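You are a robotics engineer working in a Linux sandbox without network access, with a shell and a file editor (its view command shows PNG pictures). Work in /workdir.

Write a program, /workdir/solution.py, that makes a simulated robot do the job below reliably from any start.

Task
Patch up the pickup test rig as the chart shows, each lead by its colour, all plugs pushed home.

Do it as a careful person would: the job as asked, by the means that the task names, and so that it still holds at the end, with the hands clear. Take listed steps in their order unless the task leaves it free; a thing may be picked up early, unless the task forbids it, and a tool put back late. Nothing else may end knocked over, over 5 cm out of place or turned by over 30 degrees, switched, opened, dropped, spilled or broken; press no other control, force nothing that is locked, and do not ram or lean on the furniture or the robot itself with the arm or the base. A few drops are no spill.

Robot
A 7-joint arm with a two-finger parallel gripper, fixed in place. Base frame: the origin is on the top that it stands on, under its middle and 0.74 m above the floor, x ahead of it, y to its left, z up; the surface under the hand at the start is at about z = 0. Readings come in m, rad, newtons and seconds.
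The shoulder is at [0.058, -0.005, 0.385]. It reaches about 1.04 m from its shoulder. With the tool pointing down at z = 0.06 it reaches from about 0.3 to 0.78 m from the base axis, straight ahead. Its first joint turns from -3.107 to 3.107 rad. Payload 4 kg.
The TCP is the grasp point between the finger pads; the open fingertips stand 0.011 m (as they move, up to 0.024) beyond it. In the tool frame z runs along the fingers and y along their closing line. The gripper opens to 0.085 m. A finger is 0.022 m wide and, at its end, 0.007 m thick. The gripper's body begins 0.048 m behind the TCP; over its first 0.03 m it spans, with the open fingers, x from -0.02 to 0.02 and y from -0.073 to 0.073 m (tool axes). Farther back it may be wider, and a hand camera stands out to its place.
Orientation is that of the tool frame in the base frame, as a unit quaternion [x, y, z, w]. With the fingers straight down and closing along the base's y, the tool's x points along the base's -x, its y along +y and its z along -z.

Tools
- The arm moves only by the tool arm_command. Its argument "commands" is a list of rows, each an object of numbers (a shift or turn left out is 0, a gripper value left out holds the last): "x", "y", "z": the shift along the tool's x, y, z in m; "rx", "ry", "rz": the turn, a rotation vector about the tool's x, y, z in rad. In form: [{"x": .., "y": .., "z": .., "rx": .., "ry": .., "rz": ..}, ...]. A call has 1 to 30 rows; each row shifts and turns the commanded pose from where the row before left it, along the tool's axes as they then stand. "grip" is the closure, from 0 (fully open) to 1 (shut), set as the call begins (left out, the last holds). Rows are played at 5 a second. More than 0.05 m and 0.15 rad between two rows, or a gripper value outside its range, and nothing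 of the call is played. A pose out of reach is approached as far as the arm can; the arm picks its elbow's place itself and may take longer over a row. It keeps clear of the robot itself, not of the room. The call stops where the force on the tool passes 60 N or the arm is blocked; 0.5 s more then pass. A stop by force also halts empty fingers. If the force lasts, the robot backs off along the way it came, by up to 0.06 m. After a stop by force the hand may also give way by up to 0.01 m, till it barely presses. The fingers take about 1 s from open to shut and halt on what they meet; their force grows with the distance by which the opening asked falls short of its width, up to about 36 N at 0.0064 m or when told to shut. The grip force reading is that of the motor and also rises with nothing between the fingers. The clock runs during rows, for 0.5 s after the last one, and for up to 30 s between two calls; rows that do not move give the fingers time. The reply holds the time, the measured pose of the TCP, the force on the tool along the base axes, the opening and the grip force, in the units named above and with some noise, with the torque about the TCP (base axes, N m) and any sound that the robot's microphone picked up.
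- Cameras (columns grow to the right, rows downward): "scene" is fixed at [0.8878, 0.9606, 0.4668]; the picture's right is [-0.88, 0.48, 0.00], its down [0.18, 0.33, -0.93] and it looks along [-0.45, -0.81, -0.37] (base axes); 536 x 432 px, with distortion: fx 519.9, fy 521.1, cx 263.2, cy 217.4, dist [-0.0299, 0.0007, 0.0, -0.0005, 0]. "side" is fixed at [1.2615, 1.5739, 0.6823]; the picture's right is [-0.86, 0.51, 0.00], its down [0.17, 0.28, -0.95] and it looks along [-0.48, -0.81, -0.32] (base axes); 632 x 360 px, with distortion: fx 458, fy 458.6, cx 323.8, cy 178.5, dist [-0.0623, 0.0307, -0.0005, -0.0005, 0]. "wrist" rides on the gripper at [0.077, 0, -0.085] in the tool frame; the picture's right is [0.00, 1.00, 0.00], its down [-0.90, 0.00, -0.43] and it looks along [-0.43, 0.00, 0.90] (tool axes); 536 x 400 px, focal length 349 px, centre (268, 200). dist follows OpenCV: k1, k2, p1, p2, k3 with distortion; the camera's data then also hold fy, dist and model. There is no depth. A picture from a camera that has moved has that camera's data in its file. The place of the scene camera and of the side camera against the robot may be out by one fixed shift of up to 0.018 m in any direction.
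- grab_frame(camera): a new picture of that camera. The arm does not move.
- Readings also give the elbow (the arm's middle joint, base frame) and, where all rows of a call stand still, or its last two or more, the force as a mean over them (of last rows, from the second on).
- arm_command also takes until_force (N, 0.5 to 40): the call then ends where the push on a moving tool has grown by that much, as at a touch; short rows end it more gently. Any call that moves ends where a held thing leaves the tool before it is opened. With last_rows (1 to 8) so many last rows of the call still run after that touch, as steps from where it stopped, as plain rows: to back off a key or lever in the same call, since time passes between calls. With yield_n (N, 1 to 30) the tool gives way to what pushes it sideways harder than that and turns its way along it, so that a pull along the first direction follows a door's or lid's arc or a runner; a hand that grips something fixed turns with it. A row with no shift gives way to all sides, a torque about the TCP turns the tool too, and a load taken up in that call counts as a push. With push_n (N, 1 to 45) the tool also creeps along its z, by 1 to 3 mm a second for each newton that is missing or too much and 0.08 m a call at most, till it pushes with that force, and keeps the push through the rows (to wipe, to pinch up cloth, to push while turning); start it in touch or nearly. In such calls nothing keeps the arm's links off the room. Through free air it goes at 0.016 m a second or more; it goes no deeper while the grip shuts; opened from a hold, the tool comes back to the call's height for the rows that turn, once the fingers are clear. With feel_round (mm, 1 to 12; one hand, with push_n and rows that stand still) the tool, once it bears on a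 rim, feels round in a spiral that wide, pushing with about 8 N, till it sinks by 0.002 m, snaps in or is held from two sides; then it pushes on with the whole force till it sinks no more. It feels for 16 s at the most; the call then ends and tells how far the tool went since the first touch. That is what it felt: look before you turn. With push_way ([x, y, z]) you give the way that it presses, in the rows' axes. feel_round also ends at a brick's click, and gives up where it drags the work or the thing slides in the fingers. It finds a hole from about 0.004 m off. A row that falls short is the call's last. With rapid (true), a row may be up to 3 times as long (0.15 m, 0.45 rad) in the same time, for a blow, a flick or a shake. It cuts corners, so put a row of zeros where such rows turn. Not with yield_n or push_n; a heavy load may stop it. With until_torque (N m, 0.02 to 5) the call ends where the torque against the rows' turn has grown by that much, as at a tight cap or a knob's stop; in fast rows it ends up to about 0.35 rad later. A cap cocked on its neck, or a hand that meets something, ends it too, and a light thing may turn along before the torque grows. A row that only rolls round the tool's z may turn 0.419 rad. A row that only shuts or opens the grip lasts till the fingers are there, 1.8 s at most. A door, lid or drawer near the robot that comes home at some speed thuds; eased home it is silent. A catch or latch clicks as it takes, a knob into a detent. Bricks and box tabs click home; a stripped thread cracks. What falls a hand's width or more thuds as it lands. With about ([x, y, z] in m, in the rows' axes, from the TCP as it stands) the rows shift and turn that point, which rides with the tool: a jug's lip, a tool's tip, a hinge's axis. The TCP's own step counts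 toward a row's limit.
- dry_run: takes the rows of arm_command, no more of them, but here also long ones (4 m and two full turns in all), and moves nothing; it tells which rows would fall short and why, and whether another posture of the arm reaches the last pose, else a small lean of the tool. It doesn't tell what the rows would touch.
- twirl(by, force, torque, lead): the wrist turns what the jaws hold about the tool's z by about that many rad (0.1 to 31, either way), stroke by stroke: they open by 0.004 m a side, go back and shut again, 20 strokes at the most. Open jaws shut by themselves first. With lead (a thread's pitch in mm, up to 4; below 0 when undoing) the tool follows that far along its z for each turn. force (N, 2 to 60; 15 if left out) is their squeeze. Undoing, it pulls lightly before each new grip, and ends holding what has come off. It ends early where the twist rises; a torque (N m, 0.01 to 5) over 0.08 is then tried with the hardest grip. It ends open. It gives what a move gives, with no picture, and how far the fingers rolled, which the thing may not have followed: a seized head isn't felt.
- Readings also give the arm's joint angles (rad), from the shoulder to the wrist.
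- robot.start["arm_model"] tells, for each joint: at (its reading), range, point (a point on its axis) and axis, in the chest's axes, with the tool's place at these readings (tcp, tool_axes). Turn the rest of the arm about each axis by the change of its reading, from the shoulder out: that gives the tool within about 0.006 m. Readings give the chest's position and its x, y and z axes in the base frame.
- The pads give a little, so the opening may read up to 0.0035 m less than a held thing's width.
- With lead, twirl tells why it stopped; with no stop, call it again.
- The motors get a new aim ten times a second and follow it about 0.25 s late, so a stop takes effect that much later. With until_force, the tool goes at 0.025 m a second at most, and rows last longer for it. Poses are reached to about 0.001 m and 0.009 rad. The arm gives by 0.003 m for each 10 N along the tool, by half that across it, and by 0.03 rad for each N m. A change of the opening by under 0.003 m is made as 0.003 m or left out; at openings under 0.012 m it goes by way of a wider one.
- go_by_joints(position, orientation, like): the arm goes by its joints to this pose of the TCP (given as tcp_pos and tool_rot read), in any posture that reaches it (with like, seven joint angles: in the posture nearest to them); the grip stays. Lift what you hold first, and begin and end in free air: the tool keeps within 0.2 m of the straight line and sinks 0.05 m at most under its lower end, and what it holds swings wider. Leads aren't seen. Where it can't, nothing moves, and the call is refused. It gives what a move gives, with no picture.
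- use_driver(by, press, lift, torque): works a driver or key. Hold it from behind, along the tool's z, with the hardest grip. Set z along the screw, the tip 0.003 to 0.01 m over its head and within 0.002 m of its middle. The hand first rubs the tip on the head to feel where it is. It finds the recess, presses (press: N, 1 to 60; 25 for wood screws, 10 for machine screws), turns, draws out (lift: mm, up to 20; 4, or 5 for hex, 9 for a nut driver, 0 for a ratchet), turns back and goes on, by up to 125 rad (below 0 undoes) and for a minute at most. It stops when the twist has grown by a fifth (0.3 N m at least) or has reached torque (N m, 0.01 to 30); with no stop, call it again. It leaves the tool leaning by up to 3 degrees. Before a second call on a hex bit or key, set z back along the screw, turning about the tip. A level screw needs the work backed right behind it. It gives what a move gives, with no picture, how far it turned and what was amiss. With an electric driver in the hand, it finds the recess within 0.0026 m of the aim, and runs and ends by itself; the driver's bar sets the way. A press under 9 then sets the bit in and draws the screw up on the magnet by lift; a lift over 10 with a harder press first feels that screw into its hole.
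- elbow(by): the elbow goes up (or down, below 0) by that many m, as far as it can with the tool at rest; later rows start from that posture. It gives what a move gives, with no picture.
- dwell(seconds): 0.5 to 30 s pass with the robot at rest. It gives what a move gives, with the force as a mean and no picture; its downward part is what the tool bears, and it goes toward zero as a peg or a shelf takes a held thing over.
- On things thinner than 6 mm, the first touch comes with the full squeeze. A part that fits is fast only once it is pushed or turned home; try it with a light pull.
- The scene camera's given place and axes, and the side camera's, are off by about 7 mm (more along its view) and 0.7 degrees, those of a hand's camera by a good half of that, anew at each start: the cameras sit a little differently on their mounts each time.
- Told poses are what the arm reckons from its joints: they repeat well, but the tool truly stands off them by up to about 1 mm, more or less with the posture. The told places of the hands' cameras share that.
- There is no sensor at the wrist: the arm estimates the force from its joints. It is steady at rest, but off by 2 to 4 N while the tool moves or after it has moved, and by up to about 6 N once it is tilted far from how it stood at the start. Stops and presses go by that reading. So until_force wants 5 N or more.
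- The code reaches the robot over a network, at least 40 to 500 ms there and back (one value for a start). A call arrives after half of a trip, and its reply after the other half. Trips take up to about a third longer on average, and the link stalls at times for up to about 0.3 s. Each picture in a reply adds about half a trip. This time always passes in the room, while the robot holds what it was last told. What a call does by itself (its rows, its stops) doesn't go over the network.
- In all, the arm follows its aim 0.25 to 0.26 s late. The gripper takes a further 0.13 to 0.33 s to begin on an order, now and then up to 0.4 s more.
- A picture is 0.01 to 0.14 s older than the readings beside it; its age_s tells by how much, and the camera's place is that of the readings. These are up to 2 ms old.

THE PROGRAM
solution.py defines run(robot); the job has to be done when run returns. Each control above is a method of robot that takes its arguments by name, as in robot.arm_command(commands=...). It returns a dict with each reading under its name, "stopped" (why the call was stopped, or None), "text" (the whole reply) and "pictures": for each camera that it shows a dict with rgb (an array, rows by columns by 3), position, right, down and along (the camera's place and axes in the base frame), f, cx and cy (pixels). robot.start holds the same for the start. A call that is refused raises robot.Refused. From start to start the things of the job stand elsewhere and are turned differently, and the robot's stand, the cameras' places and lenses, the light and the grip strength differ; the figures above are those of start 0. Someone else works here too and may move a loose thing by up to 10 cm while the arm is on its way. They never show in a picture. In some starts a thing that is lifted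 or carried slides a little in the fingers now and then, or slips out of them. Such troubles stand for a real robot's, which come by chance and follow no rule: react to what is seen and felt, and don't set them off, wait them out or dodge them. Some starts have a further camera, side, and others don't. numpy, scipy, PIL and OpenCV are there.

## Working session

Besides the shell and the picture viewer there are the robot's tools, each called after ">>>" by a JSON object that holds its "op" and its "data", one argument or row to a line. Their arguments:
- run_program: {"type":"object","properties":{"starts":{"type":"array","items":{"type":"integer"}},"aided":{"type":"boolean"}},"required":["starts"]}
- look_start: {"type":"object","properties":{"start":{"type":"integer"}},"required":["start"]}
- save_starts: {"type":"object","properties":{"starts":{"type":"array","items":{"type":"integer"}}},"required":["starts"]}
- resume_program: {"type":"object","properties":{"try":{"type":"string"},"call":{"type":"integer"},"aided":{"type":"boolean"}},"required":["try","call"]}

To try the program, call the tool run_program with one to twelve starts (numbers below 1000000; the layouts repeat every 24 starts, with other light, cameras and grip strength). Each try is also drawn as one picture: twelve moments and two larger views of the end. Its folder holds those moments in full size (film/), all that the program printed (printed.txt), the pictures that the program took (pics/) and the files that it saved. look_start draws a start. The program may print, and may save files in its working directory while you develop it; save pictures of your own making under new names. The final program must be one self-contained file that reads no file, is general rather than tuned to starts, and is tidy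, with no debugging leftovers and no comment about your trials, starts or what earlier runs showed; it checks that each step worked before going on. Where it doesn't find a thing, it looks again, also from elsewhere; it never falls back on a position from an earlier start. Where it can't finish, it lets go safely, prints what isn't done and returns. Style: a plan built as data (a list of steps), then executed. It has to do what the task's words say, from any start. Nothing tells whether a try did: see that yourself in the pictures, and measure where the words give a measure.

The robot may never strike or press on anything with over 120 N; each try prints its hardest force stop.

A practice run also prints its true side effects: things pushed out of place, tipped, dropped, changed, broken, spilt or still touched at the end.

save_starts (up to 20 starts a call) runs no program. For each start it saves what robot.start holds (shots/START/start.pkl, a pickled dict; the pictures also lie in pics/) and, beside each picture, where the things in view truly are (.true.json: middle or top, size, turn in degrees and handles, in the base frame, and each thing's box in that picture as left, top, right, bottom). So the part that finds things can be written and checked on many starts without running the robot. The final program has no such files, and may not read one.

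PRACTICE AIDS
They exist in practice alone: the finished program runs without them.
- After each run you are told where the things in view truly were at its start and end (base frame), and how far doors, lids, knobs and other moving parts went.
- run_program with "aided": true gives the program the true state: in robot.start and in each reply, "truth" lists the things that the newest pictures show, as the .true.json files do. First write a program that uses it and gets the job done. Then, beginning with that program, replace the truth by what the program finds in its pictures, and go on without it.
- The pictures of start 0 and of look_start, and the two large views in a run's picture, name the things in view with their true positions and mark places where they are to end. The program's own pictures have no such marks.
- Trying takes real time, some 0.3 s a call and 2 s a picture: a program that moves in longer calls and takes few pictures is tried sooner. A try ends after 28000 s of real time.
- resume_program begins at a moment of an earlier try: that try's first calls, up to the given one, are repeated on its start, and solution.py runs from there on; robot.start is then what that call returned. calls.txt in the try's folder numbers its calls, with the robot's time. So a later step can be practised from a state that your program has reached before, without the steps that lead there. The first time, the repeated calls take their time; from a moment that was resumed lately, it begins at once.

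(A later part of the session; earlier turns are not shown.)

```bash
cd /workdir && cat src/p3.py
```

```text
# ---------------------------------------------------------------- motion

def course(poses, step, blend):
    """Poses a step apart along straight legs; so many rows blend at the ends and corners."""
    poses = np.asarray(poses, float)
    legs = np.diff(poses, axis=0)
    angles = np.hypot(legs[:, 3], np.linalg.norm(legs[:, 4:], axis=1))
    rows = np.maximum(np.linalg.norm(legs[:, :3], axis=1) / step, angles / 0.135)
    times = np.r_[0, np.cumsum(rows + 1e-6)]
    ticks = np.linspace(0, times[-1], int(np.ceil(times[-1])) + 1)[1:]
    dense = np.stack([np.interp(ticks, times, column) for column in poses.T], 1)
    padded = np.vstack([[poses[0]] * (blend - 1) + list(dense) + [poses[-1]] * (blend - 1)])
    return np.lib.stride_tricks.sliding_window_view(padded, blend, axis=0).mean(-1)


def rows_along(start, poses, most=(0.049, 0.148)):
    """Command rows from the start through the poses, none longer than most (m, rad)."""
    rows, here = [], start
    for pose in poses:
        angle = Rotation.from_matrix(axes_of(here).T @ axes_of(pose)).magnitude()
        parts = 1 + int(max(np.linalg.norm(pose[:3] - here[:3]) / most[0], angle / most[1]))
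        for there in np.linspace(here, pose, parts + 1)[1:]:
            axes = axes_of(here)
            twist = Rotation.from_matrix(axes.T @ axes_of(there)).as_rotvec()
            values = map(float, [*axes.T @ (there[:3] - here[:3]), *twist])
            rows.append(dict(zip(("x", "y", "z", "rx", "ry", "rz"), values)))
            here = there
    return rows


def wound_pose(position, axes, angles):
    """The pose with as many full turns in its yaw as the wrist's joints have made."""
    twist = angles[6] + angles[4] * np.cos(angles[5]) - np.pi
    return pose_of(position, axes, bearing(wrist_of(pose_of(position, axes))) + twist)


class Joints:
    """The arm's joints, from the model that the robot gives of itself."""

    def __init__(self, start):
        model, chest = start["arm_model"], np.array(start["chest axes"], float)
        self.at, self.range = np.array(model["at"]), np.array(model["range"]).T
        self.points = model["point"] @ chest + start["chest position"]
        self.axes = unit(model["axis"] @ chest)
        self.tcp = model["tcp"] @ chest + start["chest position"]
        self.tool = (model["tool_axes"] @ chest).T
        self.solved = {}

    def forward(self, angles):
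        """For rows of joint angles: the TCP's positions, the tool's axes, and how far the
        forearm stays from the robot's pole."""
        turns = Rotation.from_rotvec(((angles - self.at)[..., None] * self.axes).reshape(-1, 3))
        turns = turns.as_matrix().reshape(-1, 7, 3, 3)
        links = np.diff(np.vstack([self.points, self.tcp]), axis=0)
        points, turned = [np.tile(self.points[0], (len(angles), 1))], np.eye(3)
        for k in range(7):
            turned = turned @ turns[:, k]
            points.append(points[-1] + turned @ links[k])
        forearm = np.linspace(points[3], points[5], 9)[..., :2]
        return points[7], turned @ self.tool, np.linalg.norm(forearm - POLE, axis=-1).min(0)

    def solve(self, pose):
        """Angles for the pose with the elbow up and the wrist clear of its stops, or None."""
        def misfit(angles):
            positions, axes, room = self.forward(angles)
            twist = Rotation.from_matrix(axes @ axes_of(pose).T).as_rotvec()
            return np.c_[300 * (positions - pose[:3]), 100 * twist, 0.5 * angles[:, [2, 4]],
                         2 * np.maximum(np.abs(angles[:, 6]) - 2.5, 0),
                         40 * np.maximum(POLE_ROOM + 0.045 - room, 0)]

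        def slopes(angles):
            errors = misfit(angles + np.vstack([np.zeros(7), 1e-6 * np.eye(7)]))
            return (errors[1:] - errors[0]).T / 1e-6

        if tuple(pose) not in self.solved:
            low, high = self.range + [[0.01], [-0.01]]
            first = [bearing(wrist_of(pose)), 0.6, 0, 1.7, 0, 0.8, twist_of(pose) + np.pi]
            fit = least_squares(lambda angles: misfit(angles[None])[0],
                                np.clip(first, low + 0.2, high - 0.2), slopes, (low, high), max_nfev=60)
            self.solved[tuple(pose)] = fit.x if np.abs(fit.fun[:6]).max() < 0.5 else None
        return self.solved[tuple(pose)]

    def path(self, angles, stops):
        """Rows of joint angles that lead from these through the stops, or None."""
        path = [angles]
        for stop in stops:
            goal = self.solve(stop)
            if goal is None:
                return None
            if np.abs(goal - path[-1]).max() > 0.01:
                parts = 1 + int(abs(goal[0] - path[-1][0]) / 1.1)
                path += list(np.linspace(path[-1], goal, parts + 1)[1:])

    def poses(self, path):
        """The hand's poses on the way along a path, and the forearm's room at each."""
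        angles = np.vstack([path[0]] + [np.linspace(a, b, 4 + int(np.abs(b - a).max() / 0.12))
                                        for a, b in zip(path, path[1:])])
        positions, axes, room = self.forward(angles)
        return np.array([wound_pose(*frame) for frame in zip(positions, axes, angles)]), room


class Arm:
    """Moves the hand, and keeps track of the pose that it was last told."""

    def __init__(self, robot):
        self.robot, self.reply, self.heard = robot, robot.start, ""
        self.joints, self.opening = Joints(robot.start), FULL_OPENING
        self.aim = self.pose()

    def angles(self):
        return np.array(self.reply["joint angles"])

    def pose(self):
        axes = Rotation.from_quat(self.reply["tool_rot"]).as_matrix()
        return wound_pose(self.reply["tcp_pos"], axes, self.angles())

    def width(self):
        return self.reply["gripper_width"]

    def arrive(self, reply, aim):
        """Take in the reply to a move. Returns True if the force asked for ended the move."""
        self.reply, stopped = reply, reply["stopped"]
        self.heard += str(reply.get("heard") or "")
        self.aim = self.pose() if stopped else aim
        if stopped and "as much as was asked" not in stopped:
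            raise Trouble("the arm was stopped: " + stopped)
        return bool(stopped)

    def send(self, rows, aim, **options):
        grip = float(np.clip(1 - self.opening / FULL_OPENING, 0, 1))
        try:
            reply = self.robot.arm_command(commands=rows, grip=grip, **options)
        except self.robot.Refused as refusal:
            raise Trouble(f"the move was refused: {refusal}") from None
        return self.arrive(reply, aim)

    def grip(self, opening):
        if opening != self.opening:
            self.opening = opening
            self.send([{"x": 0.0}], self.aim)

    def go_to(self, angles):
        """Take these joint angles; tells whether the robot was willing to."""
        (position,), (axes,), _ = self.joints.forward(angles[None])
        try:
            reply = self.robot.go_by_joints(position=position.tolist(), like=angles.tolist(),
                                            orientation=Rotation.from_matrix(axes).as_quat().tolist())
        except self.robot.Refused:
            return False
        self.arrive(reply, wound_pose(position, axes, angles))
        self.check_place()
        return True

    def go(self, path):
        """Follow a path of joint angles through free air, if there is one; tells whether the
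        arm did. Where something holds the arm up, it backs off the way it came."""
        if path is None:
            return False
        for before, angles in zip(path, path[1:]):
            try:
                if not self.go_to(angles):
                    return False
            except Trouble:
                self.go_to(before)
                raise
        return True

    def check_place(self):
        if np.linalg.norm((self.pose() - self.aim)[:3]) > 0.012:
            raise Trouble("the hand did not get to where it was sent")

    def follow(self, stops, step=0.012):
        """Go through a few poses nearby, on straight lines."""
        poses = within_reach(course([self.aim, *stops], step, 2))
        for first in range(0, len(poses), 15):
            part = poses[first:first + 15]
            self.send(rows_along(self.aim, part), part[-1])
        self.check_place()

    def settle(self, pose):
        """Go to the pose, and once more if the joints' friction leaves much over."""
        self.follow([pose])
        error = (pose - self.pose())[:3]
        if np.linalg.norm(error) > 0.0013:
            self.follow([shifted(pose, 0.6 * error)])

    def press(self, by, force, step=0.0015):
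        """Creep by this much until the force is met; tells whether it was."""
        end = shifted(self.aim, by)
        rows = rows_along(self.aim, course([self.aim, end], max(step, np.linalg.norm(by) / 29), 1))
        return self.send(rows, end, until_force=force)

    def relax(self):
        """Stop pushing, and stay put."""
        self.send(rows_along(self.aim, [self.pose()]), self.pose())


def routes(start, end, levels):
    """Lists of stops from start to end: up to a level, across to a second one, and down.
    levels holds such pairs of heights, the best first."""
    low, offered = min(start[2], end[2]), set()
    for pair, longest in itertools.product(levels, (np.inf, 0.2, 0.08)):
        lifts = np.maximum(pair, low) - [start[2], end[2]]
        rise, drop = (shifted(pose, UP * lift * (lift > 0.015)) for pose, lift in zip((start, end), lifts))
        stops = []
        for here, there in zip((start, rise, drop), (rise, drop, end)):
            if np.any(here != there):
                parts = 1 + int(np.linalg.norm((there - here)[:3]) / longest)
                stops += list(np.linspace(here, there, parts + 1)[1:])
        key = np.round(stops, 4).tobytes()
        if key not in offered:
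            offered.add(key)
            yield [*within_twist(within_reach([start] + stops))[1:-1], end]


# ---------------------------------------------------------------- planning

def viewing(cameras, axes, points):
    """The hand poses with these tool axes that put the camera at these places, and for each
    which of the points are in its picture, clear of the fingers."""
    poses = shifted(pose_of(np.zeros(3), axes), cameras - axes @ CAMERA_AT)
    right, down, along = ((points - cameras[:, None]) @ (axes @ CAMERA_AXES)).transpose(2, 0, 1)
    return poses, (np.abs(right) < 0.68 * along) & (down > -0.48 * along) & (down < 0.1 * along)


def table_views(rig, points, height, start):
    """Hand poses with the camera at this height, first those that show most of the points."""
    cameras = rig.world(grid(np.arange(-0.55, 0.56, 0.1), np.arange(-0.04, 0.5, 0.08), [height]))
    points = points[::1 + len(points) // 300]
    cameras = cameras[np.linalg.norm(cameras[:, None] - points, axis=-1).min(1) < 1.1 * height]
    shares = np.array([0.03, 0.06, 0.08, 0.1, 0.16, 0.22])[:, None, None, None] / height
    open_sight = rig.distance(points + shares * (cameras[:, None] - points)).min(0) > 0
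    open_sight &= np.linalg.norm(cameras[:, None] - points, axis=-1) < 1.35 * height
    poses, scores = [], []
    for yaw, tilt in grid(np.arange(16) * np.pi / 8 + rig.yaw, [-0.3, 0.0, 0.25]):
        tried, framed = viewing(cameras, hand_axes(yaw, tilt), points)
        poses.append(tried)
        scores.append((open_sight & framed).mean(1))
    return best_views(rig, np.vstack(poses), np.concatenate(scores), start)


def chart_views(rig, middle, half, start):
    """Hand poses that show this stretch of the chart's row of dots, the closest first."""
    band = chart_points(rig, [middle - half, middle + half], [0.17, 0.25]).reshape(-1, 3)
    cameras = rig.world(grid(middle + np.arange(-0.12, 0.13, 0.04), np.arange(0, 0.33, 0.03),
                             np.arange(0.3, 0.7, 0.03)))
    sights = cameras - band.mean(0)
    sizes = 0.1 * (sights @ ([0, 0.91, 0.42] @ rig.axes)) / np.linalg.norm(sights, axis=1) ** 3
    poses, scores = [], []
    for swing, tilt in grid([-0.2, 0.0, 0.2], np.arange(0.2, 1.1, 0.1)):
        tried, framed = viewing(cameras, hand_axes(rig.yaw + swing, tilt), band)
        poses.append(tried)
        scores.append(framed.all(1) * sizes * (1 - abs(swing) / 2) * (rig.local(tried[:, :3])[:, 1] > -0.1))
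    return best_views(rig, np.vstack(poses), np.concatenate(scores), start)


def best_views(rig, poses, scores, start):
    """The best of the scored poses that are in reach and clear, with the way there counted in."""
    options = []
    for k in np.flatnonzero((reach_margin(poses) > 0.005) & (scores > 0)):
        for pose in windings(poses[k]):
            effort = 0.03 * abs(pose[3] - start[3]) + 0.1 * np.linalg.norm((pose - start)[:3])
            options.append((scores[k] * (1 - effort), pose))
    poses = [pose for _, pose in sorted(options, key=lambda option: -option[0])[:60]]
    return [pose for pose in poses if rig.clearance(pose, FULL_OPENING)[0] > 0.02]


class Grasp:
    """A way to hold a lying plug, with the fingertips down on the table. The pads' middle is
    back from the pin's tip; a flipped hand has its camera on the side of the pin.
    direct tells whether the plug can go into a socket from this hold."""

    def __init__(self, plug, tilt, roll, back, opening, flipped=False):
        self.plug, self.opening = plug, opening
        self.direct = plug.radius == BODY_RADIUS and not flipped
        axes = hand_axes(bearing(plug.way) + np.pi * flipped, tilt, roll)
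        held = plug.tip - back * plug.way
        corners = grid([-0.011, 0.011], np.array([-1, 1]) * (opening / 2 + 0.007), [FINGER_TIP])
        depth = (held[2] + (corners @ axes[2]).min()) / axes[2, 2]
        self.pose = pose_of(held - depth * axes[:, 2], axes)
        self.note_hold(self.pose)
        body = self.tip - np.outer(np.arange(PIN, BODY_END, 0.001), self.way)
        self.hold = (np.clip(FINGER_TIP - body[:, 2], 0, 0.005) / 0.11
                     * ramp(-np.abs(body[:, 0]), -0.0115, -0.0105)).sum()
        self.cost = 1.5 * (1 - self.hold) + 0.5 * abs(roll) + 0.3 * abs(tilt) + 0.3 * (opening < 0.02)

    def note_hold(self, pose):
        """Keep the plug's tip and way in the axes of the tool, whose fingers centre it."""
        axes = axes_of(pose) * [1, 0, 1]
        self.tip, self.way = (self.plug.tip - pose[:3]) @ axes, unit(self.plug.way @ axes)

    def correct(self, picture):
        """Take in how the held plug has slid and pitched, by the least change that explains
        where the ends of its body appear."""
        position, axes = picture.tool()
        tip, way = position + axes @ self.tip, axes @ self.way
        shifts, sharpness = body_ends(picture, self.plug.colour, tip, way)
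        if sharpness[1] < 0.1:
            raise Trouble("the plug is not seen between the fingers")
        up, pivot = np.cross(self.way, [0, 1, 0]), self.tip[0] / self.way[0]
        ends = np.array([PIN, BODY_END])
        sight = self.tip - np.outer(ends, self.way) + 0.0045 * up - CAMERA_AT
        slants = -(sight @ self.way) / (sight @ up)
        spread = np.array([0.002, 0.001, 0.06])
        effects = np.c_[np.ones(2), slants, slants * (pivot - ends)] * spread
        noise = np.where(sharpness < 0.1, 0.02, 0.00025)
        weights = np.linalg.solve(effects @ effects.T + np.diag(noise ** 2), shifts)
        slide, rise, pitch = spread * (weights @ effects)
        self.tip = self.tip + slide * self.way + (rise + pitch * pivot) * up
        self.tip[1] += side_offset(picture, tip, way) @ axes[:, 1]
        self.way = unit(self.way + pitch * up)


def insertions(rig, grasp, socket):
    """(cost, pose) with the held plug level and its tip at the socket's mouth, the best first."""
    way, tilt = heading(rig.yaw), np.arctan2(grasp.way[2], -grasp.way[0])
    rolls = np.array([0, -0.1, 0.1, -0.2, 0.2, -0.3, 0.3, -0.42, 0.42])
    axes = [hand_axes(rig.yaw, tilt, roll) for roll in rolls]
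    poses = np.array([pose_of(rig.socket(socket) - a @ grasp.tip, a) for a in axes])
    home = shifted(poses, PIN * way)
    reach = np.minimum(reach_margin(home), reach_margin(shifted(poses, -STAND_OFF * way)))
    clear = rig.clearance(home, RELEASE, but=socket)
    costs = np.abs(rolls) + 0.6 * ramp(-reach, -0.015, 0) + 0.8 * ramp(-clear, -0.007, -0.002)
    return [(costs[k], poses[k]) for k in np.argsort(costs) if reach[k] > 0 and clear[k] > 0.001]


def clutter(table, grasp):
    """What lies where the fingers come down, as a cost."""
    axes, plug = axes_of(grasp.pose), grasp.plug
    aside = np.linspace(0.0095, grasp.opening / 2 + 0.008, 6)
    prints = grid(np.linspace(-0.012, 0.012, 9), np.r_[aside, -aside], [FINGER_TIP])
    prints = prints @ axes.T + grasp.pose[:3]
    cost = 4 * np.mean(table.at(prints) > table.OTHER)
    for other in table.plugs:
        if other is not plug and np.linalg.norm(other.middle - plug.middle) < 0.07:
            spine = other.tip - np.outer(np.linspace(0.004, PLUG_END, 12), other.way)
            gap = np.linalg.norm((prints[:, None] - spine)[..., :2], axis=-1).min()
            cost += 1.5 * ramp(-gap, -BODY_RADIUS - 0.002, -BODY_RADIUS + 0.002)
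    return cost


def best_grasp(table, plug, sockets):
    """The best grasp for bringing the plug into one of the sockets, or None. It may be one
    that only serves to lay the plug somewhere else first."""
    rig, grasps, best = table.rig, [], None
    tilts = (0.0, 0.09, 0.17, 0.26, 0.35, 0.44, 0.52, 0.62, -0.09, -0.17, -0.26, -0.35, -0.44, -0.52)
    for tilt, back, flipped in itertools.product(tilts, (0.028, 0.031, 0.034, 0.037, 0.041), (0, 1)):
        tried = [Grasp(plug, tilt, roll, back, opening, flipped)
                 for roll in (0.0, -0.08, 0.08, -0.16, 0.16) for opening in OPENINGS]
        for grasp, margin in zip(tried, reach_margin([grasp.pose for grasp in tried])):
            if margin > 0 and grasp.hold > 0.15:
                grasp.cost += 0.5 * ramp(-margin, -0.015, 0) + REGRASP * (not grasp.direct)
                grasps.append(grasp)
    for grasp in sorted(grasps, key=lambda grasp: grasp.cost):
        if best and grasp.cost >= best.cost:
            break
        clear = rig.clearance([grasp.pose, hover_of(grasp.pose)], grasp.opening).min()
        if clear < 0.004:
            continue
        grasp.cost += clutter(table, grasp) + 0.5 * ramp(-clear, -0.012, -0.004)
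        if grasp.direct and not (best and grasp.cost >= best.cost):
            costs = [cost for socket in sockets for cost, _ in insertions(rig, grasp, socket)]
            cost = min(costs, default=np.inf) + 1.5 * ramp(-grasp.hold, -0.6, -0.2)
            grasp.cost += min(cost, REGRASP)
            grasp.direct = cost < REGRASP
        if not best or grasp.cost < best.cost:
            best = grasp
    return best


def awkwardness(rig, spots):
    """How hard it is for the hand to come down at these spots of the table, from 0 to 2."""
    upright = np.c_[spots * [1, 1, 0] + FINGER_TIP * UP, 0 * spots]
    return (ramp(-rig.distance(spots + 0.06 * UP), -0.11, -0.04)
            + ramp(-reach_margin(upright), -0.06, 0))


def hover_of(pose):
    return within_reach(drawn_back(pose, HOVER))


def approach_of(rig, insertion):
    return within_reach(shifted(drawn_back(insertion, 0.05), -0.025 * heading(rig.yaw)))


def swing_cost(rig, sockets, grasp_pose, insertion):
    """For the second plug's way from the table to its socket: 0 if the lead ends as a plain
    bow, more if it gets a loop. The poses count their full turns."""
    first, second = sockets
    chord = bearing(grasp_pose[:3] - rig.socket(first, PLUG_END))
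    swing = insertion[3] - grasp_pose[3]
    bend = wrap(chord - rig.yaw - np.pi) + wrap(grasp_pose[3] - chord) + swing
    return abs(bend - np.pi * np.sign(second - first)) / (2 * np.pi) + 0.05 * abs(swing)


def landings(table, sockets):
    """(cost, socket, way): where the free plug can be laid when the held one goes into that
    socket. The way leads from the socket to the free plug."""
    rig, room, found = table.rig, table.room(), []
    waiting = [code for colour, code in table.CODES.items() if colour not in rig.filled.values()]
    for pair, angle in itertools.product((sockets, sockets[::-1]), np.arange(-1.5, 1.51, 0.1)):
        yaw = rig.yaw + np.pi + angle
        track = rig.socket(pair[0], PLUG_END) * [1, 1, 0] + np.outer(
            np.linspace(0, TOUCH_DOWN, 80), heading(yaw))
        spot = track[0] + LAID * heading(yaw)
        poses = [np.r_[spot[:2], 0.025, yaw + off, 0, 0] for off in (-0.7, 0.0, 0.7)]
        ends = windings(np.r_[rig.socket(pair[1], 0.03), rig.yaw, 0, 0])
        swings = [min(swing_cost(rig, pair, start, end) for start in windings(pose) for end in ends)
                  for pose in poses]
        solid = rig.distance(track[-20:] + 0.08 * UP).min()
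        cost = (3 * ramp(-reach_margin(poses[1]), -0.04, 0.04) + 3 * ramp(-solid, -0.13, -0.03)
                + 2 * ramp(-table.at(track[-20:], room).min(), -0.07, 0)
                + 0.4 * np.isin(table.at(track), waiting).any() + 0.2 * angle ** 2 + np.mean(swings))
        if solid > 0.03:
            found.append((cost, pair[0], heading(yaw)))
    return sorted(found, key=lambda landing: landing[0])


def laying_legs(grasp, landing, end):
    """From above the landing spot down to the end, in an arc that keeps the lead stretched."""
    ahead, span = 0.04 * heading(bearing(axes_of(end) @ grasp.way)), (end[:3] - landing) * [1, 1, 0]
    legs = [np.r_[landing + ahead + HANG * UP, end[3], 0, 0]]
    last = np.arctan2(end[2], np.linalg.norm(span))
    for share in (0.0, 0.25, 0.5, 0.75):
        angle = np.pi / 2 + share * (last - np.pi / 2)
        radius = STRETCHED + share * (np.hypot(end[2], np.linalg.norm(span)) - STRETCHED)
        place = landing + radius * (np.cos(angle) * unit(span) + np.sin(angle) * UP)
        legs.append(np.r_[place + (1 - share) * ahead, end[3], share * end[4:]])
    return list(within_twist(within_reach(legs))) + [end]


def resting_poses(table, grasp, start, anchor):
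    """Poses that lay the held plug where it is easy to take again, the best first.
    The anchor is where the cord leaves the lead's other plug, if that sits in its socket;
    without one, the whole lead is to lie stretched out."""
    def drawbacks(points):
        return ramp(-table.at(points, room), -0.06, -0.015) + awkwardness(table.rig, points)

    room, spots, poses, costs = table.room(), table.spots(), [], []
    base = 3 * drawbacks(spots) + np.linalg.norm((spots - start[:3])[:, :2], axis=1)
    for swing in np.arange(-3, 3.1, 0.5):
        axes = turn(z=start[3] + swing - grasp.pose[3]) @ axes_of(grasp.pose)
        way = heading(bearing(axes @ grasp.way))
        tried = shifted(pose_of(UP * grasp.pose[2], axes, start[3] + swing), spots)
        cost = base + 0.1 * abs(swing) + 3 * drawbacks(spots + 0.06 * way) * (grasp.plug.radius < BODY_RADIUS)
        usable = (reach_margin(tried) > 0.005) & (np.abs(twist_of(tried) + np.pi) < np.pi)
        if anchor is None:
            cost += drawbacks(spots - LAID * way) + drawbacks(spots - TOUCH_DOWN * way)
            usable &= table.rig.distance(spots - TOUCH_DOWN * way + 0.08 * UP) > 0.03
        else:
            cost += 1 - unit(spots - anchor) @ way
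            usable &= np.linalg.norm(spots - anchor, axis=1) < CORD - 0.04
        poses += list(tried[usable])
        costs += list(cost[usable])
    return [poses[k] for k in np.argsort(costs)[:120:6]]


def order_of_leads(table, wiring):
    """The colours in the order in which the leads are least in one another's way."""
    def hindrance(first, later):
        a, d, _ = table.rig.local(table.points[table.cells == table.CODES[later]]).T
        near = np.exp(-((a - SOCKET_A[wiring[first]].mean()) / 0.18) ** 2 - (d / 0.3) ** 2) * (d > 0)
        return near.sum() / (1 + len(near)) + 0.6 * table.lies_over(later, first)

    costs = {pair: hindrance(*pair) for pair in itertools.permutations(wiring, 2)}
    return min(itertools.permutations(wiring),
               key=lambda order: sum(costs[pair] for pair in itertools.combinations(order, 2)))
```

```bash
cd /workdir && cat src/p2.py
```

```text
# ---------------------------------------------------------------- pictures

# Colours as (log red/green, log green/blue), counted from the colour of the table's wood.
HUES = {"white": (-0.18, -0.31), "red": (0.83, -0.21), "yellow": (0.0, 0.72),
        "blue": (-0.58, -0.89), "green": (-0.73, 0.15), "purple": (0.32, -1.04)}
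WOOD = np.array([5.0, 0.22, 0.38])


def ramp(value, low, high):
    return np.clip((value - low) / (high - low), 0, 1)


def tones_of(rgb):
    """Log brightness and the two log colour ratios."""
    c = np.log(rgb.astype(np.float32) + 12)
    return np.stack([c.mean(-1), c[..., 0] - c[..., 1], c[..., 1] - c[..., 2]], -1)


def wood_tone(tones):
    """The tone of the lit table among these, or None if too little of it is there."""
    light, red, yellow = tones.T
    tones = tones[(red < 1.2 * yellow) & (red > 0.25 * yellow) & (red + yellow > 0.3)
                  & (light > 4.0)]
    if len(tones) < 60:
        return None
    low, high = np.percentile(tones[:, 0], [40, 90])
    tones = tones[(tones[:, 0] >= low) & (tones[:, 0] <= high)]
    warmth = tones[:, 1] + tones[:, 2]
    return np.median(tones[warmth > 0.75 * np.percentile(warmth, 90)], 0)


class Picture:
    """One picture. mount is the camera's error (shift and turn in its own axes), wood the
    table's tone in the same camera's picture before."""

    def __init__(self, data, mount=None, wood=None):
        self.rgb = np.asarray(data["rgb"])
        self.size = np.array(self.rgb.shape[1::-1])
        self.focal = np.array([data["f"], data.get("fy", data["f"])])
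        self.centre = np.array([data["cx"], data["cy"]]) - 0.5
        self.dist = np.asarray(data.get("dist", np.zeros(5)), float)
        self.told = (np.asarray(data["position"], float),
                     np.array([data["right"], data["down"], data["along"]], float).T)
        self.set_mount(np.zeros(6) if mount is None else mount)
        self.hidden = np.zeros(self.rgb.shape[:2], np.uint8)
        tones = tones_of(self.rgb)
        table = grid(np.arange(-0.2, 0.9, 0.01), np.arange(-0.7, 0.8, 0.01), [0.0])
        radius = np.hypot(table[:, 0], table[:, 1])
        table = table[(radius > 0.2) & (radius < (0.65 if wood is None else 0.95))]
        samples = self.sample(tones, table[self.shows(table)])
        if wood is not None and self.position[2] < 0.35:
            samples = samples[(np.abs(samples - wood)[:, 1:] < (0.08, 0.12)).all(1)]
        self.wood = next(tone for tone in (wood_tone(samples), wood, WOOD) if tone is not None)
        self.tones = (tones - self.wood).astype(np.float32)
        self.maps = {}

    def set_mount(self, mount):
        self.position = self.told[0] + self.told[1] @ mount[:3]
        self.axes = self.told[1] @ turn(*mount[3:])

    def tool(self):
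        """The tool's position and axes when a hand camera's picture was taken."""
        axes = self.told[1] @ CAMERA_AXES.T
        return self.told[0] - axes @ CAMERA_AT, axes

    def project(self, points):
        seen = (points - self.position) @ self.axes
        flat = seen[..., :2] / np.maximum(seen[..., 2:], 1e-4)
        r2 = np.minimum((flat ** 2).sum(-1, keepdims=True), 1.5)
        return flat * (1 + r2 * (self.dist[0] + r2 * self.dist[1])) * self.focal + self.centre

    def onto(self, pixels, point, normal):
        """Where the rays through a hand camera's pixels meet a plane."""
        rays = np.c_[(np.atleast_2d(pixels) - self.centre) / self.focal, np.ones(np.size(pixels) // 2)]
        rays = rays @ self.axes.T
        return self.position + rays * ((point - self.position) @ normal / (rays @ normal))[:, None]

    def sample(self, image, points):
        """The image's values where these points appear."""
        pixels = np.clip(self.project(points), -1, self.size).astype(np.float32).reshape(-1, 2)
        count = len(pixels)
        pixels = np.pad(pixels, ((0, 1024 - count % 1024), (0, 0))).reshape(-1, 1024, 2)
        values = cv2.remap(image, pixels, None, cv2.INTER_LINEAR, borderMode=cv2.BORDER_REPLICATE)
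        return values.reshape(-1, *image.shape[2:])[:count].reshape(
            points.shape[:-1] + image.shape[2:])

    def shows(self, points):
        pixels = self.project(points)
        inside = ((pixels >= 1) & (pixels <= self.size - 2)).all(-1)
        return inside & (self.sample(self.hidden, points) == 0)

    def cover(self, points, margin=3):
        """The part of the picture that a convex solid with these points covers."""
        mask = np.zeros_like(self.hidden)
        points = points[(points - self.position) @ self.axes[:, 2] > 0.015]
        if len(points) > 2:
            hull = cv2.convexHull(np.clip(self.project(points), -9000, 9000).astype(np.int32))
            cv2.fillConvexPoly(mask, hull, 255)
        return cv2.dilate(mask, np.ones((2 * margin + 1,) * 2, np.uint8))

    def hide_fingers(self, opening):
        position, axes = self.tool()
        finger = finger_points(opening)
        for side, (low, high) in itertools.product((1, -1), ((-0.02, 0.03), (-0.07, -0.012))):
            part = finger[(finger[:, 2] > low) & (finger[:, 2] < high)] * [1, side, 1]
            if high < 0:
                part[:, 1] = side * np.maximum(np.abs(part[:, 1]), opening / 2 * 0.6)
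            self.hidden |= self.cover(part @ axes.T + position, margin=10)

    def colour(self, name):
        """How much each pixel looks like a lead's colour, "black" or "slate", from 0 to 1."""
        if name not in self.maps:
            light, hue = self.tones[..., 0], self.tones[..., 1:]
            if name == "slate":
                share = ramp(-hue.sum(-1), 0.22, 0.42) * ramp(-light, 0.0, 0.2) * ramp(light, -1.4, -1.0)
            elif name == "black":
                vivid = np.max([self.colour(c) for c in HUES if c != "white"], 0)
                share = ramp(-light, 0.35, 0.85) * (1 - vivid)
            else:
                size = np.hypot(*HUES[name])
                way = np.array(HUES[name]) / size
                along, across = hue @ way, np.abs(hue @ [-way[1], way[0]])
                if name == "white":
                    share = ramp(along, 0.14, 0.27) * ramp(-across, -0.15, -0.08)
                    share *= ramp(light, -0.4, -0.1) * ramp(-along, -0.65, -0.5)
                else:
                    share = ramp(along, 0.18 + 0.12 * size, 0.18 + 0.4 * size)
                    share *= ramp(0.45 * along - across, -0.05, 0.05)
            self.maps[name] = share.astype(np.float32)
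        return self.maps[name]


# ---------------------------------------------------------------- the rig

def rig_looks():
    """Points on and round the rig, the way they face, and a weight: above 0 where the rig's
    slate colour should be, below 0 where it should not."""
    span, top, up = np.linspace, [RIG_HEIGHT], (0, 0, 1)
    parts = [(grid(span(-0.215, 0.215, 14), [-0.004], top), up, 1),
             (grid(span(-0.11, 0.215, 10), [-0.102], top), up, 1),
             (grid([0.19, 0.216], span(-0.09, -0.02, 4), top), up, 1),
             (grid([-0.11, -0.037, 0.037, 0.108], [-0.035, -0.06], top), up, 1),
             (grid([-0.148], span(-0.08, -0.035, 4), [0.1]), up, 1),
             (grid([-0.0736, 0.0, 0.0736], [-0.05], [0.09, 0.097]), up, -2),
             (grid([0.138, 0.15], [-0.045], top), up, -2),
             (grid([-0.21, -0.19], span(-0.08, -0.035, 3), [0.1]), up, -1.5),
             (grid(span(-0.21, 0.21, 12), [0], [0.02, 0.075]), (0, 1, 0), -0.5),
             (grid(span(-0.21, 0.21, 12), [0.005], top), (0, 1, 2), -1),
             (grid(span(-0.1, 0.21, 8), [-0.113], top), (0, 1, 2), -1),
             (grid([-0.227], span(-0.1, -0.01, 4), top), (1, 0, 0.5), -1.5),
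             (grid([0.227], span(-0.1, -0.01, 4), top), (-1, 0, 0.5), -1.5),
             (grid([-0.22], [-0.02, -0.09], [0.02, 0.06]), (-1, 0, 0), 1),
             (grid([0.22], [-0.02, -0.09], [0.02, 0.06]), (1, 0, 0), 1),
             (grid([-0.25], span(-0.1, 0, 4), [0]), (-1, 0, 0), -1),
             (grid([0.25], span(-0.1, 0, 4), [0]), (1, 0, 0), -1)]
    return np.array([(*point, *way, weight) for points, way, weight in parts for point in points])


def rig_match(picture, places):
    """How well the picture agrees with the rig standing at each place (x, y, yaw), up to 1."""
    looks, axes = rig_looks(), rig_axes(places[:, 2])
    points = looks[:, :3] @ axes + (places * [1, 1, 0])[:, None]
    sight = unit(picture.position - points)
    counted = looks[:, 6] * ((sight * (looks[:, 3:6] @ axes)).sum(-1) > 0.1) * picture.shows(points)
    slate = picture.sample(picture.colour("slate"), points)
    dark, light = np.maximum(counted, 0), np.maximum(-counted, 0)
    return ((slate * dark).sum(1) / (dark.sum(1) + 8)
            - ((slate * light).sum(1) + 4) / (light.sum(1) + 8))


def climb(score, starts, steps):
    """Improve each start on ever finer grids; returns the places and their scores."""
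    places = np.atleast_2d(starts)
    offsets = grid(*[np.arange(-2, 3)] * places.shape[1])
    offsets = offsets[np.argsort(np.abs(offsets).sum(1), kind="stable")]
    for step in steps:
        tried = places[:, None] + offsets * step
        scores = score(tried.reshape(-1, places.shape[1])).reshape(len(places), -1)
        places = tried[np.arange(len(places)), scores.argmax(1)]
    return places, scores.max(1)


def find_rig(pictures):
    """The rig's place (x, y, yaw) that agrees best with the pictures, and how well it does."""
    def score(places):
        parts = np.array_split(places, 1 + len(places) // 3000)
        return np.concatenate([sum(np.maximum(rig_match(picture, part), 0) for picture in pictures)
                               for part in parts])

    tops = grid(np.arange(-0.3, 0.85, 0.02), np.arange(-0.7, 0.85, 0.02), [RIG_HEIGHT])
    radius = np.hypot(tops[:, 0], tops[:, 1])
    tops = tops[(radius > 0.22) & (radius < 0.85)]
    slate = sum(picture.shows(tops) * picture.sample(cv2.blur(picture.colour("slate"), (7, 7)), tops)
                for picture in pictures)
    places = np.array([[*(top - heading(yaw) * RIG_DEPTH / 2)[:2], yaw]
                       for top in tops[np.argsort(-slate)[:600]] for yaw in np.arange(48) * np.pi / 24])
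    steps = [np.array([s, s, 4 * s]) for s in (0.008, 0.004, 0.002, 0.001)]
    places, scores = climb(score, places[np.argsort(-score(places))[:30]], steps)
    return places[scores.argmax()], scores.max()


def spot_contrast(picture, rig, points):
    """How much darker than a ring round it each point of the rig's face is."""
    angles = np.arange(8) * np.pi / 4
    ring = 0.0045 * np.c_[np.cos(angles), np.zeros(8), np.sin(angles)] @ rig.axes
    light = np.ascontiguousarray(picture.tones[..., 0])
    around = np.sort(picture.sample(light, points[..., None, :] + ring), -1)
    return around[..., 1] - picture.sample(light, points)


def fit_socket_row(picture, rig):
    """The place (x, y, yaw) near the rig's at which its sockets show best as dark spots."""
    span, scores = np.arange(-0.017, 0.0175, 0.001), []
    origins, yaws = rig.world(grid(span, span, [0])), rig.yaw + np.arange(-0.08, 0.081, 0.005)
    for yaw in yaws:
        holes = origins[:, None] + grid(SOCKET_A, [0], [SOCKET_Z]) @ rig_axes(yaw)
        contrast = spot_contrast(picture, rig, holes) * picture.shows(holes)
        scores.append(np.clip(contrast, -0.1, 0.4).sum(1))
    yaw, origin = np.unravel_index(np.argmax(scores), np.shape(scores))
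    return (*origins[origin, :2], yaws[yaw])


def find_hole(picture, rig, index, reach):
    """An empty socket's middle, looked for within reach of where it should be; or None."""
    span = np.arange(-reach, reach + 1e-6, 0.0005)
    points = rig.socket(index) + grid(span, [0], span) @ rig.axes
    contrast = spot_contrast(picture, rig, points)
    if contrast.max() < 0.22:
        return None
    middle, light = points[contrast.argmax()], np.ascontiguousarray(picture.tones[..., 0])
    patch = grid(np.linspace(-1, 1, 21), [0], np.linspace(-1, 1, 21))
    patch = 0.004 * patch[np.linalg.norm(patch, axis=1) <= 1] @ rig.axes
    for _ in range(3):
        values = picture.sample(light, middle + patch)
        weight = np.maximum(0.6 * np.percentile(values, 80) + 0.4 * values.min() - values, 0)
        middle = middle + weight @ patch / (weight.sum() + 1e-9)
    return middle


def sight_holes(picture, rig, reach):
    """The pixel of each empty socket that the picture shows."""
    found = {}
    for index in range(len(SOCKET_A)):
        around = rig.socket(index) + grid([-0.008, 0.008], [0], [-0.008, 0.008]) @ rig.axes
        if index not in rig.filled and picture.shows(around).all():
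            middle = find_hole(picture, rig, index, reach)
            if middle is not None:
                found[index] = picture.project(middle)
    return found


def calibrate(sightings, rig):
    """Fit the rig's place and the camera's mount to sightings [(picture, {socket: pixel})]."""
    def misfit(values):
        rig.place(*values[6:9])
        sway = values[9:].reshape(-1, 3)
        errors = [values[:3] / 0.003, values[3:6] / 0.006, sway.ravel() / 0.0005]
        for (picture, pixels), shift in zip(sightings, sway):
            picture.set_mount(values[:6])
            holes = np.array([rig.socket(index) for index in pixels]) + shift
            errors.append((picture.project(holes) - list(pixels.values())).ravel() / 0.25)
        return np.concatenate(errors)

    first = np.r_[np.zeros(6), rig.origin[:2], rig.yaw, np.zeros(3 * len(sightings))]
    values = least_squares(misfit, first, x_scale=0.001).x
    values = least_squares(misfit, values, x_scale=0.001, loss="soft_l1", f_scale=2).x
    return values[:6], np.sqrt(np.mean(misfit(values) ** 2))


# ---------------------------------------------------------------- the chart

def chart_points(rig, along, up):
    """Points on the chart's leaning sheet, along the rig and up from the sheet's foot."""
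    up, along = np.meshgrid(up, along, indexing="ij")
    return rig.world(np.stack([along, -0.17 - 0.42 * up, 0.07 + 0.91 * up], -1))


def chart_middle(picture, rig):
    """Where along the rig the middle of the chart's coloured lines appears."""
    along = np.arange(-0.4, 0.4, 0.002)
    points = chart_points(rig, along, np.arange(0.13, 0.22, 0.002))
    share = sum(picture.sample(picture.colour(colour), points) for colour in HUES if colour != "white")
    lines = along[(share * picture.shows(points)).mean(0) > 0.15]
    return (lines.min() + lines.max()) / 2 if len(lines) else 0.0


def read_chart(picture, rig):
    """Which two sockets each colour joins, from the chart's row of dots; None if unclear."""
    points = chart_points(rig, np.arange(-0.4, 0.4, 0.001), np.arange(0.3, 0.14, -0.001))
    seen, dots = picture.shows(points), []
    for colour in HUES:
        if colour != "white":
            share = picture.sample(picture.colour(colour), points) * seen
            fill = cv2.GaussianBlur(share, (0, 0), 4.5, borderType=cv2.BORDER_CONSTANT)
            for _ in range(2):
                row, column = np.unravel_index(fill.argmax(), fill.shape)
                if fill[row, column] < 0.45:
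                    return None
                dots.append((column, row, colour))
                cv2.circle(fill, (int(column), int(row)), 25, 0, -1)
    columns, rows, colours = zip(*sorted(dots))
    line = np.polyfit(columns, rows, 1)
    gaps = np.diff(columns)
    slots = np.r_[0, np.cumsum(np.round(gaps / np.median(gaps)))].astype(int)
    spacing = np.polyfit(slots, columns, 2)
    if (np.abs(np.polyval(line, columns) - rows).max() > 5 or slots[-1] >= len(SOCKET_A)
            or np.abs(np.polyval(spacing, slots) - columns).max() > 4 or len(set(slots)) < 10):
        return None

    # The white dots are outlines. They fill the gaps, and as many slots at the ends as are left.
    light = picture.sample(np.ascontiguousarray(picture.tones[..., 0]), points)
    circle = np.exp(1j * np.arange(16) * np.pi / 8)

    def outlined(slot):
        column = np.polyval(spacing, slot)
        middles = grid(np.arange(-4, 5), np.arange(-4, 5)) @ [1, 1j]
        middles = middles + column + 1j * np.polyval(line, column)
        radii = np.polyval(np.polyder(spacing), slot) * np.array([0.08, 0.32, 0.18, 0.2, 0.22])
        spots = middles[:, None] + radii[:, None, None] * circle
        values = ndimage.map_coordinates(light, [spots.imag, spots.real], order=1, mode="nearest")
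        return np.percentile(values[:2].min(0) - values[2:].min(0), 35, axis=1).max()

    fits = [min(outlined(k - first) for k in range(len(SOCKET_A)) if k - first not in slots)
            for first in range(len(SOCKET_A) - slots[-1])]
    first = int(np.argmax(fits))
    if fits[first] < 0.04 + 1.5 * max([0.0] + sorted(fits)[:-1]):
        return None
    named = dict(zip(slots + first, colours))
    return {colour: [k for k in range(len(SOCKET_A)) if named.get(k, "white") == colour]
            for colour in HUES}


# ---------------------------------------------------------------- the leads

def plug_looks():
    """Points (x, y, height of the surface) on a plug's body, beside it, ahead, on its boot."""
    body = grid(-np.linspace(PIN + 0.0013, BODY_END - 0.0022, 9), np.linspace(-0.0042, 0.0042, 5))
    body = np.c_[body, np.sqrt(BODY_RADIUS ** 2 - body[:, 1] ** 2)]
    beside = grid(-np.linspace(PIN + 0.002, BODY_END - 0.002, 6), [-0.007, 0.007], [0.0])
    ahead = grid([-PIN + 0.0015, -PIN + 0.004], [-0.0035, 0.0035], [0.0043])
    boot = grid(-np.linspace(BODY_END + 0.0015, PLUG_END - 0.001, 4), [-0.0015, 0.0015], [0.003])
    return body, beside, ahead, boot


def plug_shares(picture, colour, tips, ways):
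    """For plugs with these tips and ways: the colour on, beside and ahead of the body, and
    the black of the boot. Each is a share from 0 to 1."""
    sight = picture.position - (tips - 0.028 * ways)
    ahead = (sight * ways).sum(-1, keepdims=True)
    front = sight - ahead * ways
    front /= np.linalg.norm(front, axis=-1, keepdims=True)
    shares = []
    for part, (points, name) in enumerate(zip(plug_looks(), (colour, colour, colour, "black"))):
        up = np.where(ahead > 0, -front, front) if part == 2 else front
        axes = np.stack([ways, np.cross(front, ways), up], 1)
        shares.append(picture.sample(picture.colour(name), points @ axes + tips[:, None]).mean(1))
    return np.array(shares)


def plug_score(shares):
    return np.array([1.0, -0.35, -0.3, 0.6]) @ shares


class Plug:
    """A plug: its colour, its pin's tip, and the way that it points. A piece of cord that is
    to be gripped counts as a thin plug."""

    def __init__(self, colour, tip, way, radius=BODY_RADIUS):
        self.colour, self.tip, self.way, self.radius = colour, tip, way, radius
        self.middle = tip - way * (PIN + BODY_END) / 2


def fit_lying_plugs(picture, colour, middles):
    """The plugs of this colour that lie on the table near these middles."""
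    def lines(places):
        ways = np.c_[np.cos(places[:, 2]), np.sin(places[:, 2]), np.zeros(len(places))]
        return places * [1, 1, 0] + UP * BODY_RADIUS + ways * (PIN + BODY_END) / 2, ways

    def score(places):
        return plug_score(plug_shares(picture, colour, *lines(places)))

    starts = []
    for middle in middles:
        tried = np.array([[*(middle + heading(yaw) * slide)[:2], yaw]
                          for yaw in np.arange(32) * np.pi / 16 for slide in (-0.007, 0, 0.007)])
        starts.append(tried[score(tried).argmax()])
    steps = [np.array([s, s, 40 * s]) for s in (0.002, 0.001, 0.0004)]
    places, scores = climb(score, starts, steps)
    tips, ways = lines(places)
    body, beside, _, boot = plug_shares(picture, colour, tips, ways)
    plugs = []
    for k in np.argsort(-scores):
        plug = Plug(colour, tips[k], ways[k])
        whole = picture.shows(tips[k] - np.outer([PIN, 0.03, PLUG_END], ways[k])).all()
        if whole and body[k] > 0.6 and boot[k] > 0.3 and beside[k] < 0.65 and scores[k] > 0.8:
            if all(np.linalg.norm(plug.middle - other.middle) > 0.0095 for other in plugs):
                plugs.append(plug)
    return plugs


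def body_ends(picture, colour, tip, way):
    """For a plug that should have this tip and way: by how much the front and the rear end of
    its body appear shifted along it, and how sharp they are."""
    tint = unit(np.array([0.5 if colour == "white" else 0.15, *HUES[colour]]))
    side = unit(np.cross(picture.position - tip, way))
    axes = np.array([way, side, np.cross(way, side)])
    shifts = np.arange(-0.009, 0.009, 0.0001)
    rim = np.array([-0.0035, -0.0028, 0.0028, 0.0035])
    front = np.c_[np.full(4, 0.0005 - PIN), rim, np.sqrt(BODY_RADIUS ** 2 - rim ** 2)]
    rear = grid([-BODY_END - 0.0002], [-0.001, 0.0, 0.001], [0.0042])
    found = []
    for edge, inward in ((front, -1), (rear, 1)):
        points = tip + edge @ axes + shifts[:, None, None] * way
        steps = sum(picture.sample(picture.tones, points + inward * gap * way).mean(1)
                    - picture.sample(picture.tones, points - inward * gap * way).mean(1)
                    for gap in (0.0003, 0.0007, 0.0012)) / 3
        if edge is front and colour == "white":
            steps[:, 0] = np.abs(steps[:, 0])
        found.append((shifts[(steps @ tint).argmax()], (steps @ tint).max()))
    return np.array(found).T


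def seat_of(picture, rig, socket, colour):
    """By how much a plug of this colour stands out of the socket; None if it isn't seen."""
    skews, outs = grid(np.arange(-0.3, 0.31, 0.02), np.arange(0, 0.0125, 0.001)).T
    ways = np.c_[np.cos(rig.yaw + skews), np.sin(rig.yaw + skews), 0 * skews]
    tips = rig.socket(socket) + ways * (PIN - outs)[:, None]
    shares = plug_shares(picture, colour, tips, ways)
    best = (shares[0] - 0.35 * shares[1] + 0.6 * shares[3]).argmax()
    (_, shift), (_, sharpness) = body_ends(picture, colour, tips[best], ways[best])
    return outs[best] - shift if shares[0, best] > 0.4 and sharpness > 0.1 else None


def side_offset(picture, tip, way):
    """How far to its left a held plug appears, from the mirror line of its boot."""
    side = unit(np.cross(picture.position - tip, way))
    light = np.ascontiguousarray(picture.tones[..., 0])
    shifts = np.arange(-0.002, 0.00201, 0.00005)
    half = grid(-np.linspace(BODY_END - 0.008, BODY_END + 0.006, 15), np.linspace(0.001, 0.011, 26))
    middles = tip + half[:, :1] * way + shifts[:, None, None] * side
    left, right = (picture.sample(light, middles + sign * half[:, 1:] * side) for sign in (1, -1))
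    likeness = [np.corrcoef(np.diff(a), np.diff(b))[0, 1] for a, b in zip(left, right)]
    return shifts[np.argmax(likeness)] * side


class Table:
    """What was last seen on the table round the rig, in cells along the rig's a and d."""

    CELL = 0.0015
    UNSEEN, BARE, OTHER = 0, 1, 2
    CODES = {colour: 3 + k for k, colour in enumerate(HUES)}

    def __init__(self, rig):
        self.rig, self.plugs = rig, []
        a, d = np.arange(-0.63, 0.63, self.CELL), np.arange(-0.26, 0.47, self.CELL)
        self.corner = np.array([a[0], d[0]])
        self.points = rig.world(grid(a, d, [0.003])).reshape(len(a), len(d), 3)
        self.free = rig.distance(self.points) > -0.002
        self.cells = np.zeros((len(a), len(d)), np.uint8)
        self.outdate()

    def outdate(self):
        """Nothing counts as just seen any more."""
        self.latest, self.fresh = [], np.zeros(self.cells.shape, bool)

    def at(self, points, layer=None):
        index = np.rint((self.rig.local(points)[..., :2] - self.corner) / self.CELL).astype(int)
        index = np.clip(index, 0, np.array(self.cells.shape) - 1)
        return (self.cells if layer is None else layer)[index[..., 0], index[..., 1]]

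    def hide_solids(self, picture):
        span = np.linspace
        case = grid(span(-RIG_HALF, RIG_HALF, 12), [-RIG_DEPTH, 0], [0, RIG_HEIGHT])
        pickups = grid([-0.216, -0.12], [-0.092, -0.014], [0.104])
        chart = grid(span(-0.27, 0.27, 12), [-0.14, -0.33], [0, 0.1])
        plate = grid(span(-0.09, 0.12, 6), span(-0.14, 0.21, 8), [0.06, 0.108])
        column = grid([0.01, 0.11], [-0.05, 0.05], span(0.1, 0.45, 12))
        for solid in (*map(self.rig.world, (case, pickups, chart)), plate, column):
            picture.hidden |= picture.cover(solid, margin=1)

    def update(self, picture):
        """Take in a hand camera's picture. latest are the plugs in it, fresh the cells."""
        self.hide_solids(picture)
        sight = picture.position - self.points
        seen = self.free & picture.shows(self.points)
        seen &= np.linalg.norm(sight, axis=-1) < min(0.62, 2.2 * picture.position[2])
        tones = picture.sample(cv2.GaussianBlur(picture.tones, (0, 0), 0.8), self.points)
        woody = (np.abs(tones[..., 1]) < 0.14) & (np.abs(tones[..., 2]) < 0.24)
        cells = np.where(woody & (tones[..., 0] > -0.95), self.BARE, self.OTHER)
        found = []
        for colour, code in self.CODES.items():
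            share = picture.sample(picture.colour(colour), self.points) * seen
            cells[share > 0.4] = code
            thick = cv2.GaussianBlur(share, (0, 0), 0.004 / self.CELL)
            peaks = np.argwhere((thick > 0.56) & (thick == ndimage.maximum_filter(thick, 7)))
            peaks = peaks[np.argsort(-thick[tuple(peaks.T)])[:40]]
            if len(peaks):
                found += fit_lying_plugs(picture, colour, self.points[tuple(peaks.T)])
        self.cells[seen] = cells[seen]
        found = [plug for plug in found if not self.is_plugged(plug, picture)]
        self.latest, self.fresh = found, ndimage.binary_erosion(seen | ~self.free, iterations=8)
        self.plugs = found + [
            old for old in self.plugs if not self.at(old.middle, self.fresh) and not any(
                new.colour == old.colour and np.linalg.norm(new.middle - old.middle) < 0.02
                for new in found)]

    def is_plugged(self, plug, picture):
        """Is this only the image of a plug that sits in a socket?"""
        pixel = picture.project(plug.middle)
        size = picture.focal[0] / np.linalg.norm(plug.middle - picture.position)
        return any(np.linalg.norm(picture.project(self.rig.socket(index, 0.0135)) - pixel)
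                   < 0.012 * size for index, colour in self.rig.filled.items()
                   if colour == plug.colour)

    def of_colour(self, colour):
        return [plug for plug in self.plugs if plug.colour == colour]

    def cord_pieces(self, colour):
        """The straight pieces of a lead's cord, each pointing towards the nearest plug."""
        points, pieces = self.points[self.cells == self.CODES[colour]], []
        for middle in points[::10]:
            near = points[np.linalg.norm(points - middle, axis=1) < 0.018]
            if len(near) > 25:
                spread, ways = np.linalg.eigh(np.cov(near.T))
                if spread[1] < 0.0022 ** 2 and spread[2] > 0.009 ** 2:
                    way = ways[:, 2] * (1 if ways[:, 2] @ self.to_plug(colour, middle) >= 0 else -1)
                    pieces.append(Plug(colour, near.mean(0) + way * (PIN + BODY_END) / 2, way, CORD_RADIUS))
        return pieces

    def to_plug(self, colour, point):
        """The step from a point to the middle of the lead's nearest known plug."""
        return min((plug.middle - point for plug in self.of_colour(colour)),
                   key=np.linalg.norm, default=np.zeros(3))

    def forget(self, colour):
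        """The lead has been moved."""
        self.plugs = [plug for plug in self.plugs if plug.colour != colour]
        own = ndimage.binary_dilation(self.cells == self.CODES[colour], iterations=6)
        self.cells[own & np.isin(self.cells, (self.OTHER, self.CODES[colour]))] = self.BARE

    def lies_over(self, upper, lower):
        """The share of their crossings at which one lead lies over the other."""
        def near(colour):
            labels, _ = ndimage.label(self.cells == self.CODES[colour], np.ones((3, 3)))
            long = (np.bincount(labels.ravel())[labels] > 45) & (labels > 0)
            return ndimage.binary_dilation(long, iterations=3)

        labels, crossings = ndimage.label(near(upper) & near(lower))
        count = 0
        for middle in ndimage.center_of_mass(labels > 0, labels, range(1, crossings + 1)):
            a, d = np.rint(middle).astype(int)
            core = self.cells[a - 1:a + 2, d - 1:d + 2]
            count += (core == self.CODES[upper]).sum() > (core == self.CODES[lower]).sum()
        return count / max(crossings, 1)

    def spots(self, middle=None, radius=0.0):
        """Points spread over the open table, or over its part round a middle."""
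        spots = self.rig.world(grid(np.arange(-0.56, 0.57, 0.02), np.arange(-0.12, 0.41, 0.02), [0]))
        spots = spots[self.rig.distance(spots + 0.005 * UP) > 0.01]
        if middle is None:
            return spots
        return spots[np.linalg.norm((spots - middle)[:, :2], axis=1) < radius]

    def room(self):
        """For each cell, how far it is to anything but bare table."""
        taken = ndimage.binary_opening(self.cells == self.OTHER, iterations=2)
        taken |= (self.cells > self.OTHER) | (self.cells == self.UNSEEN) | ~self.free
        for socket in self.rig.filled:
            taken |= np.linalg.norm(self.points - self.rig.socket(socket, 0.08), axis=-1) < 0.08
        taken[[0, -1]] = taken[:, [0, -1]] = True
        return ndimage.distance_transform_edt(~taken) * self.CELL
```

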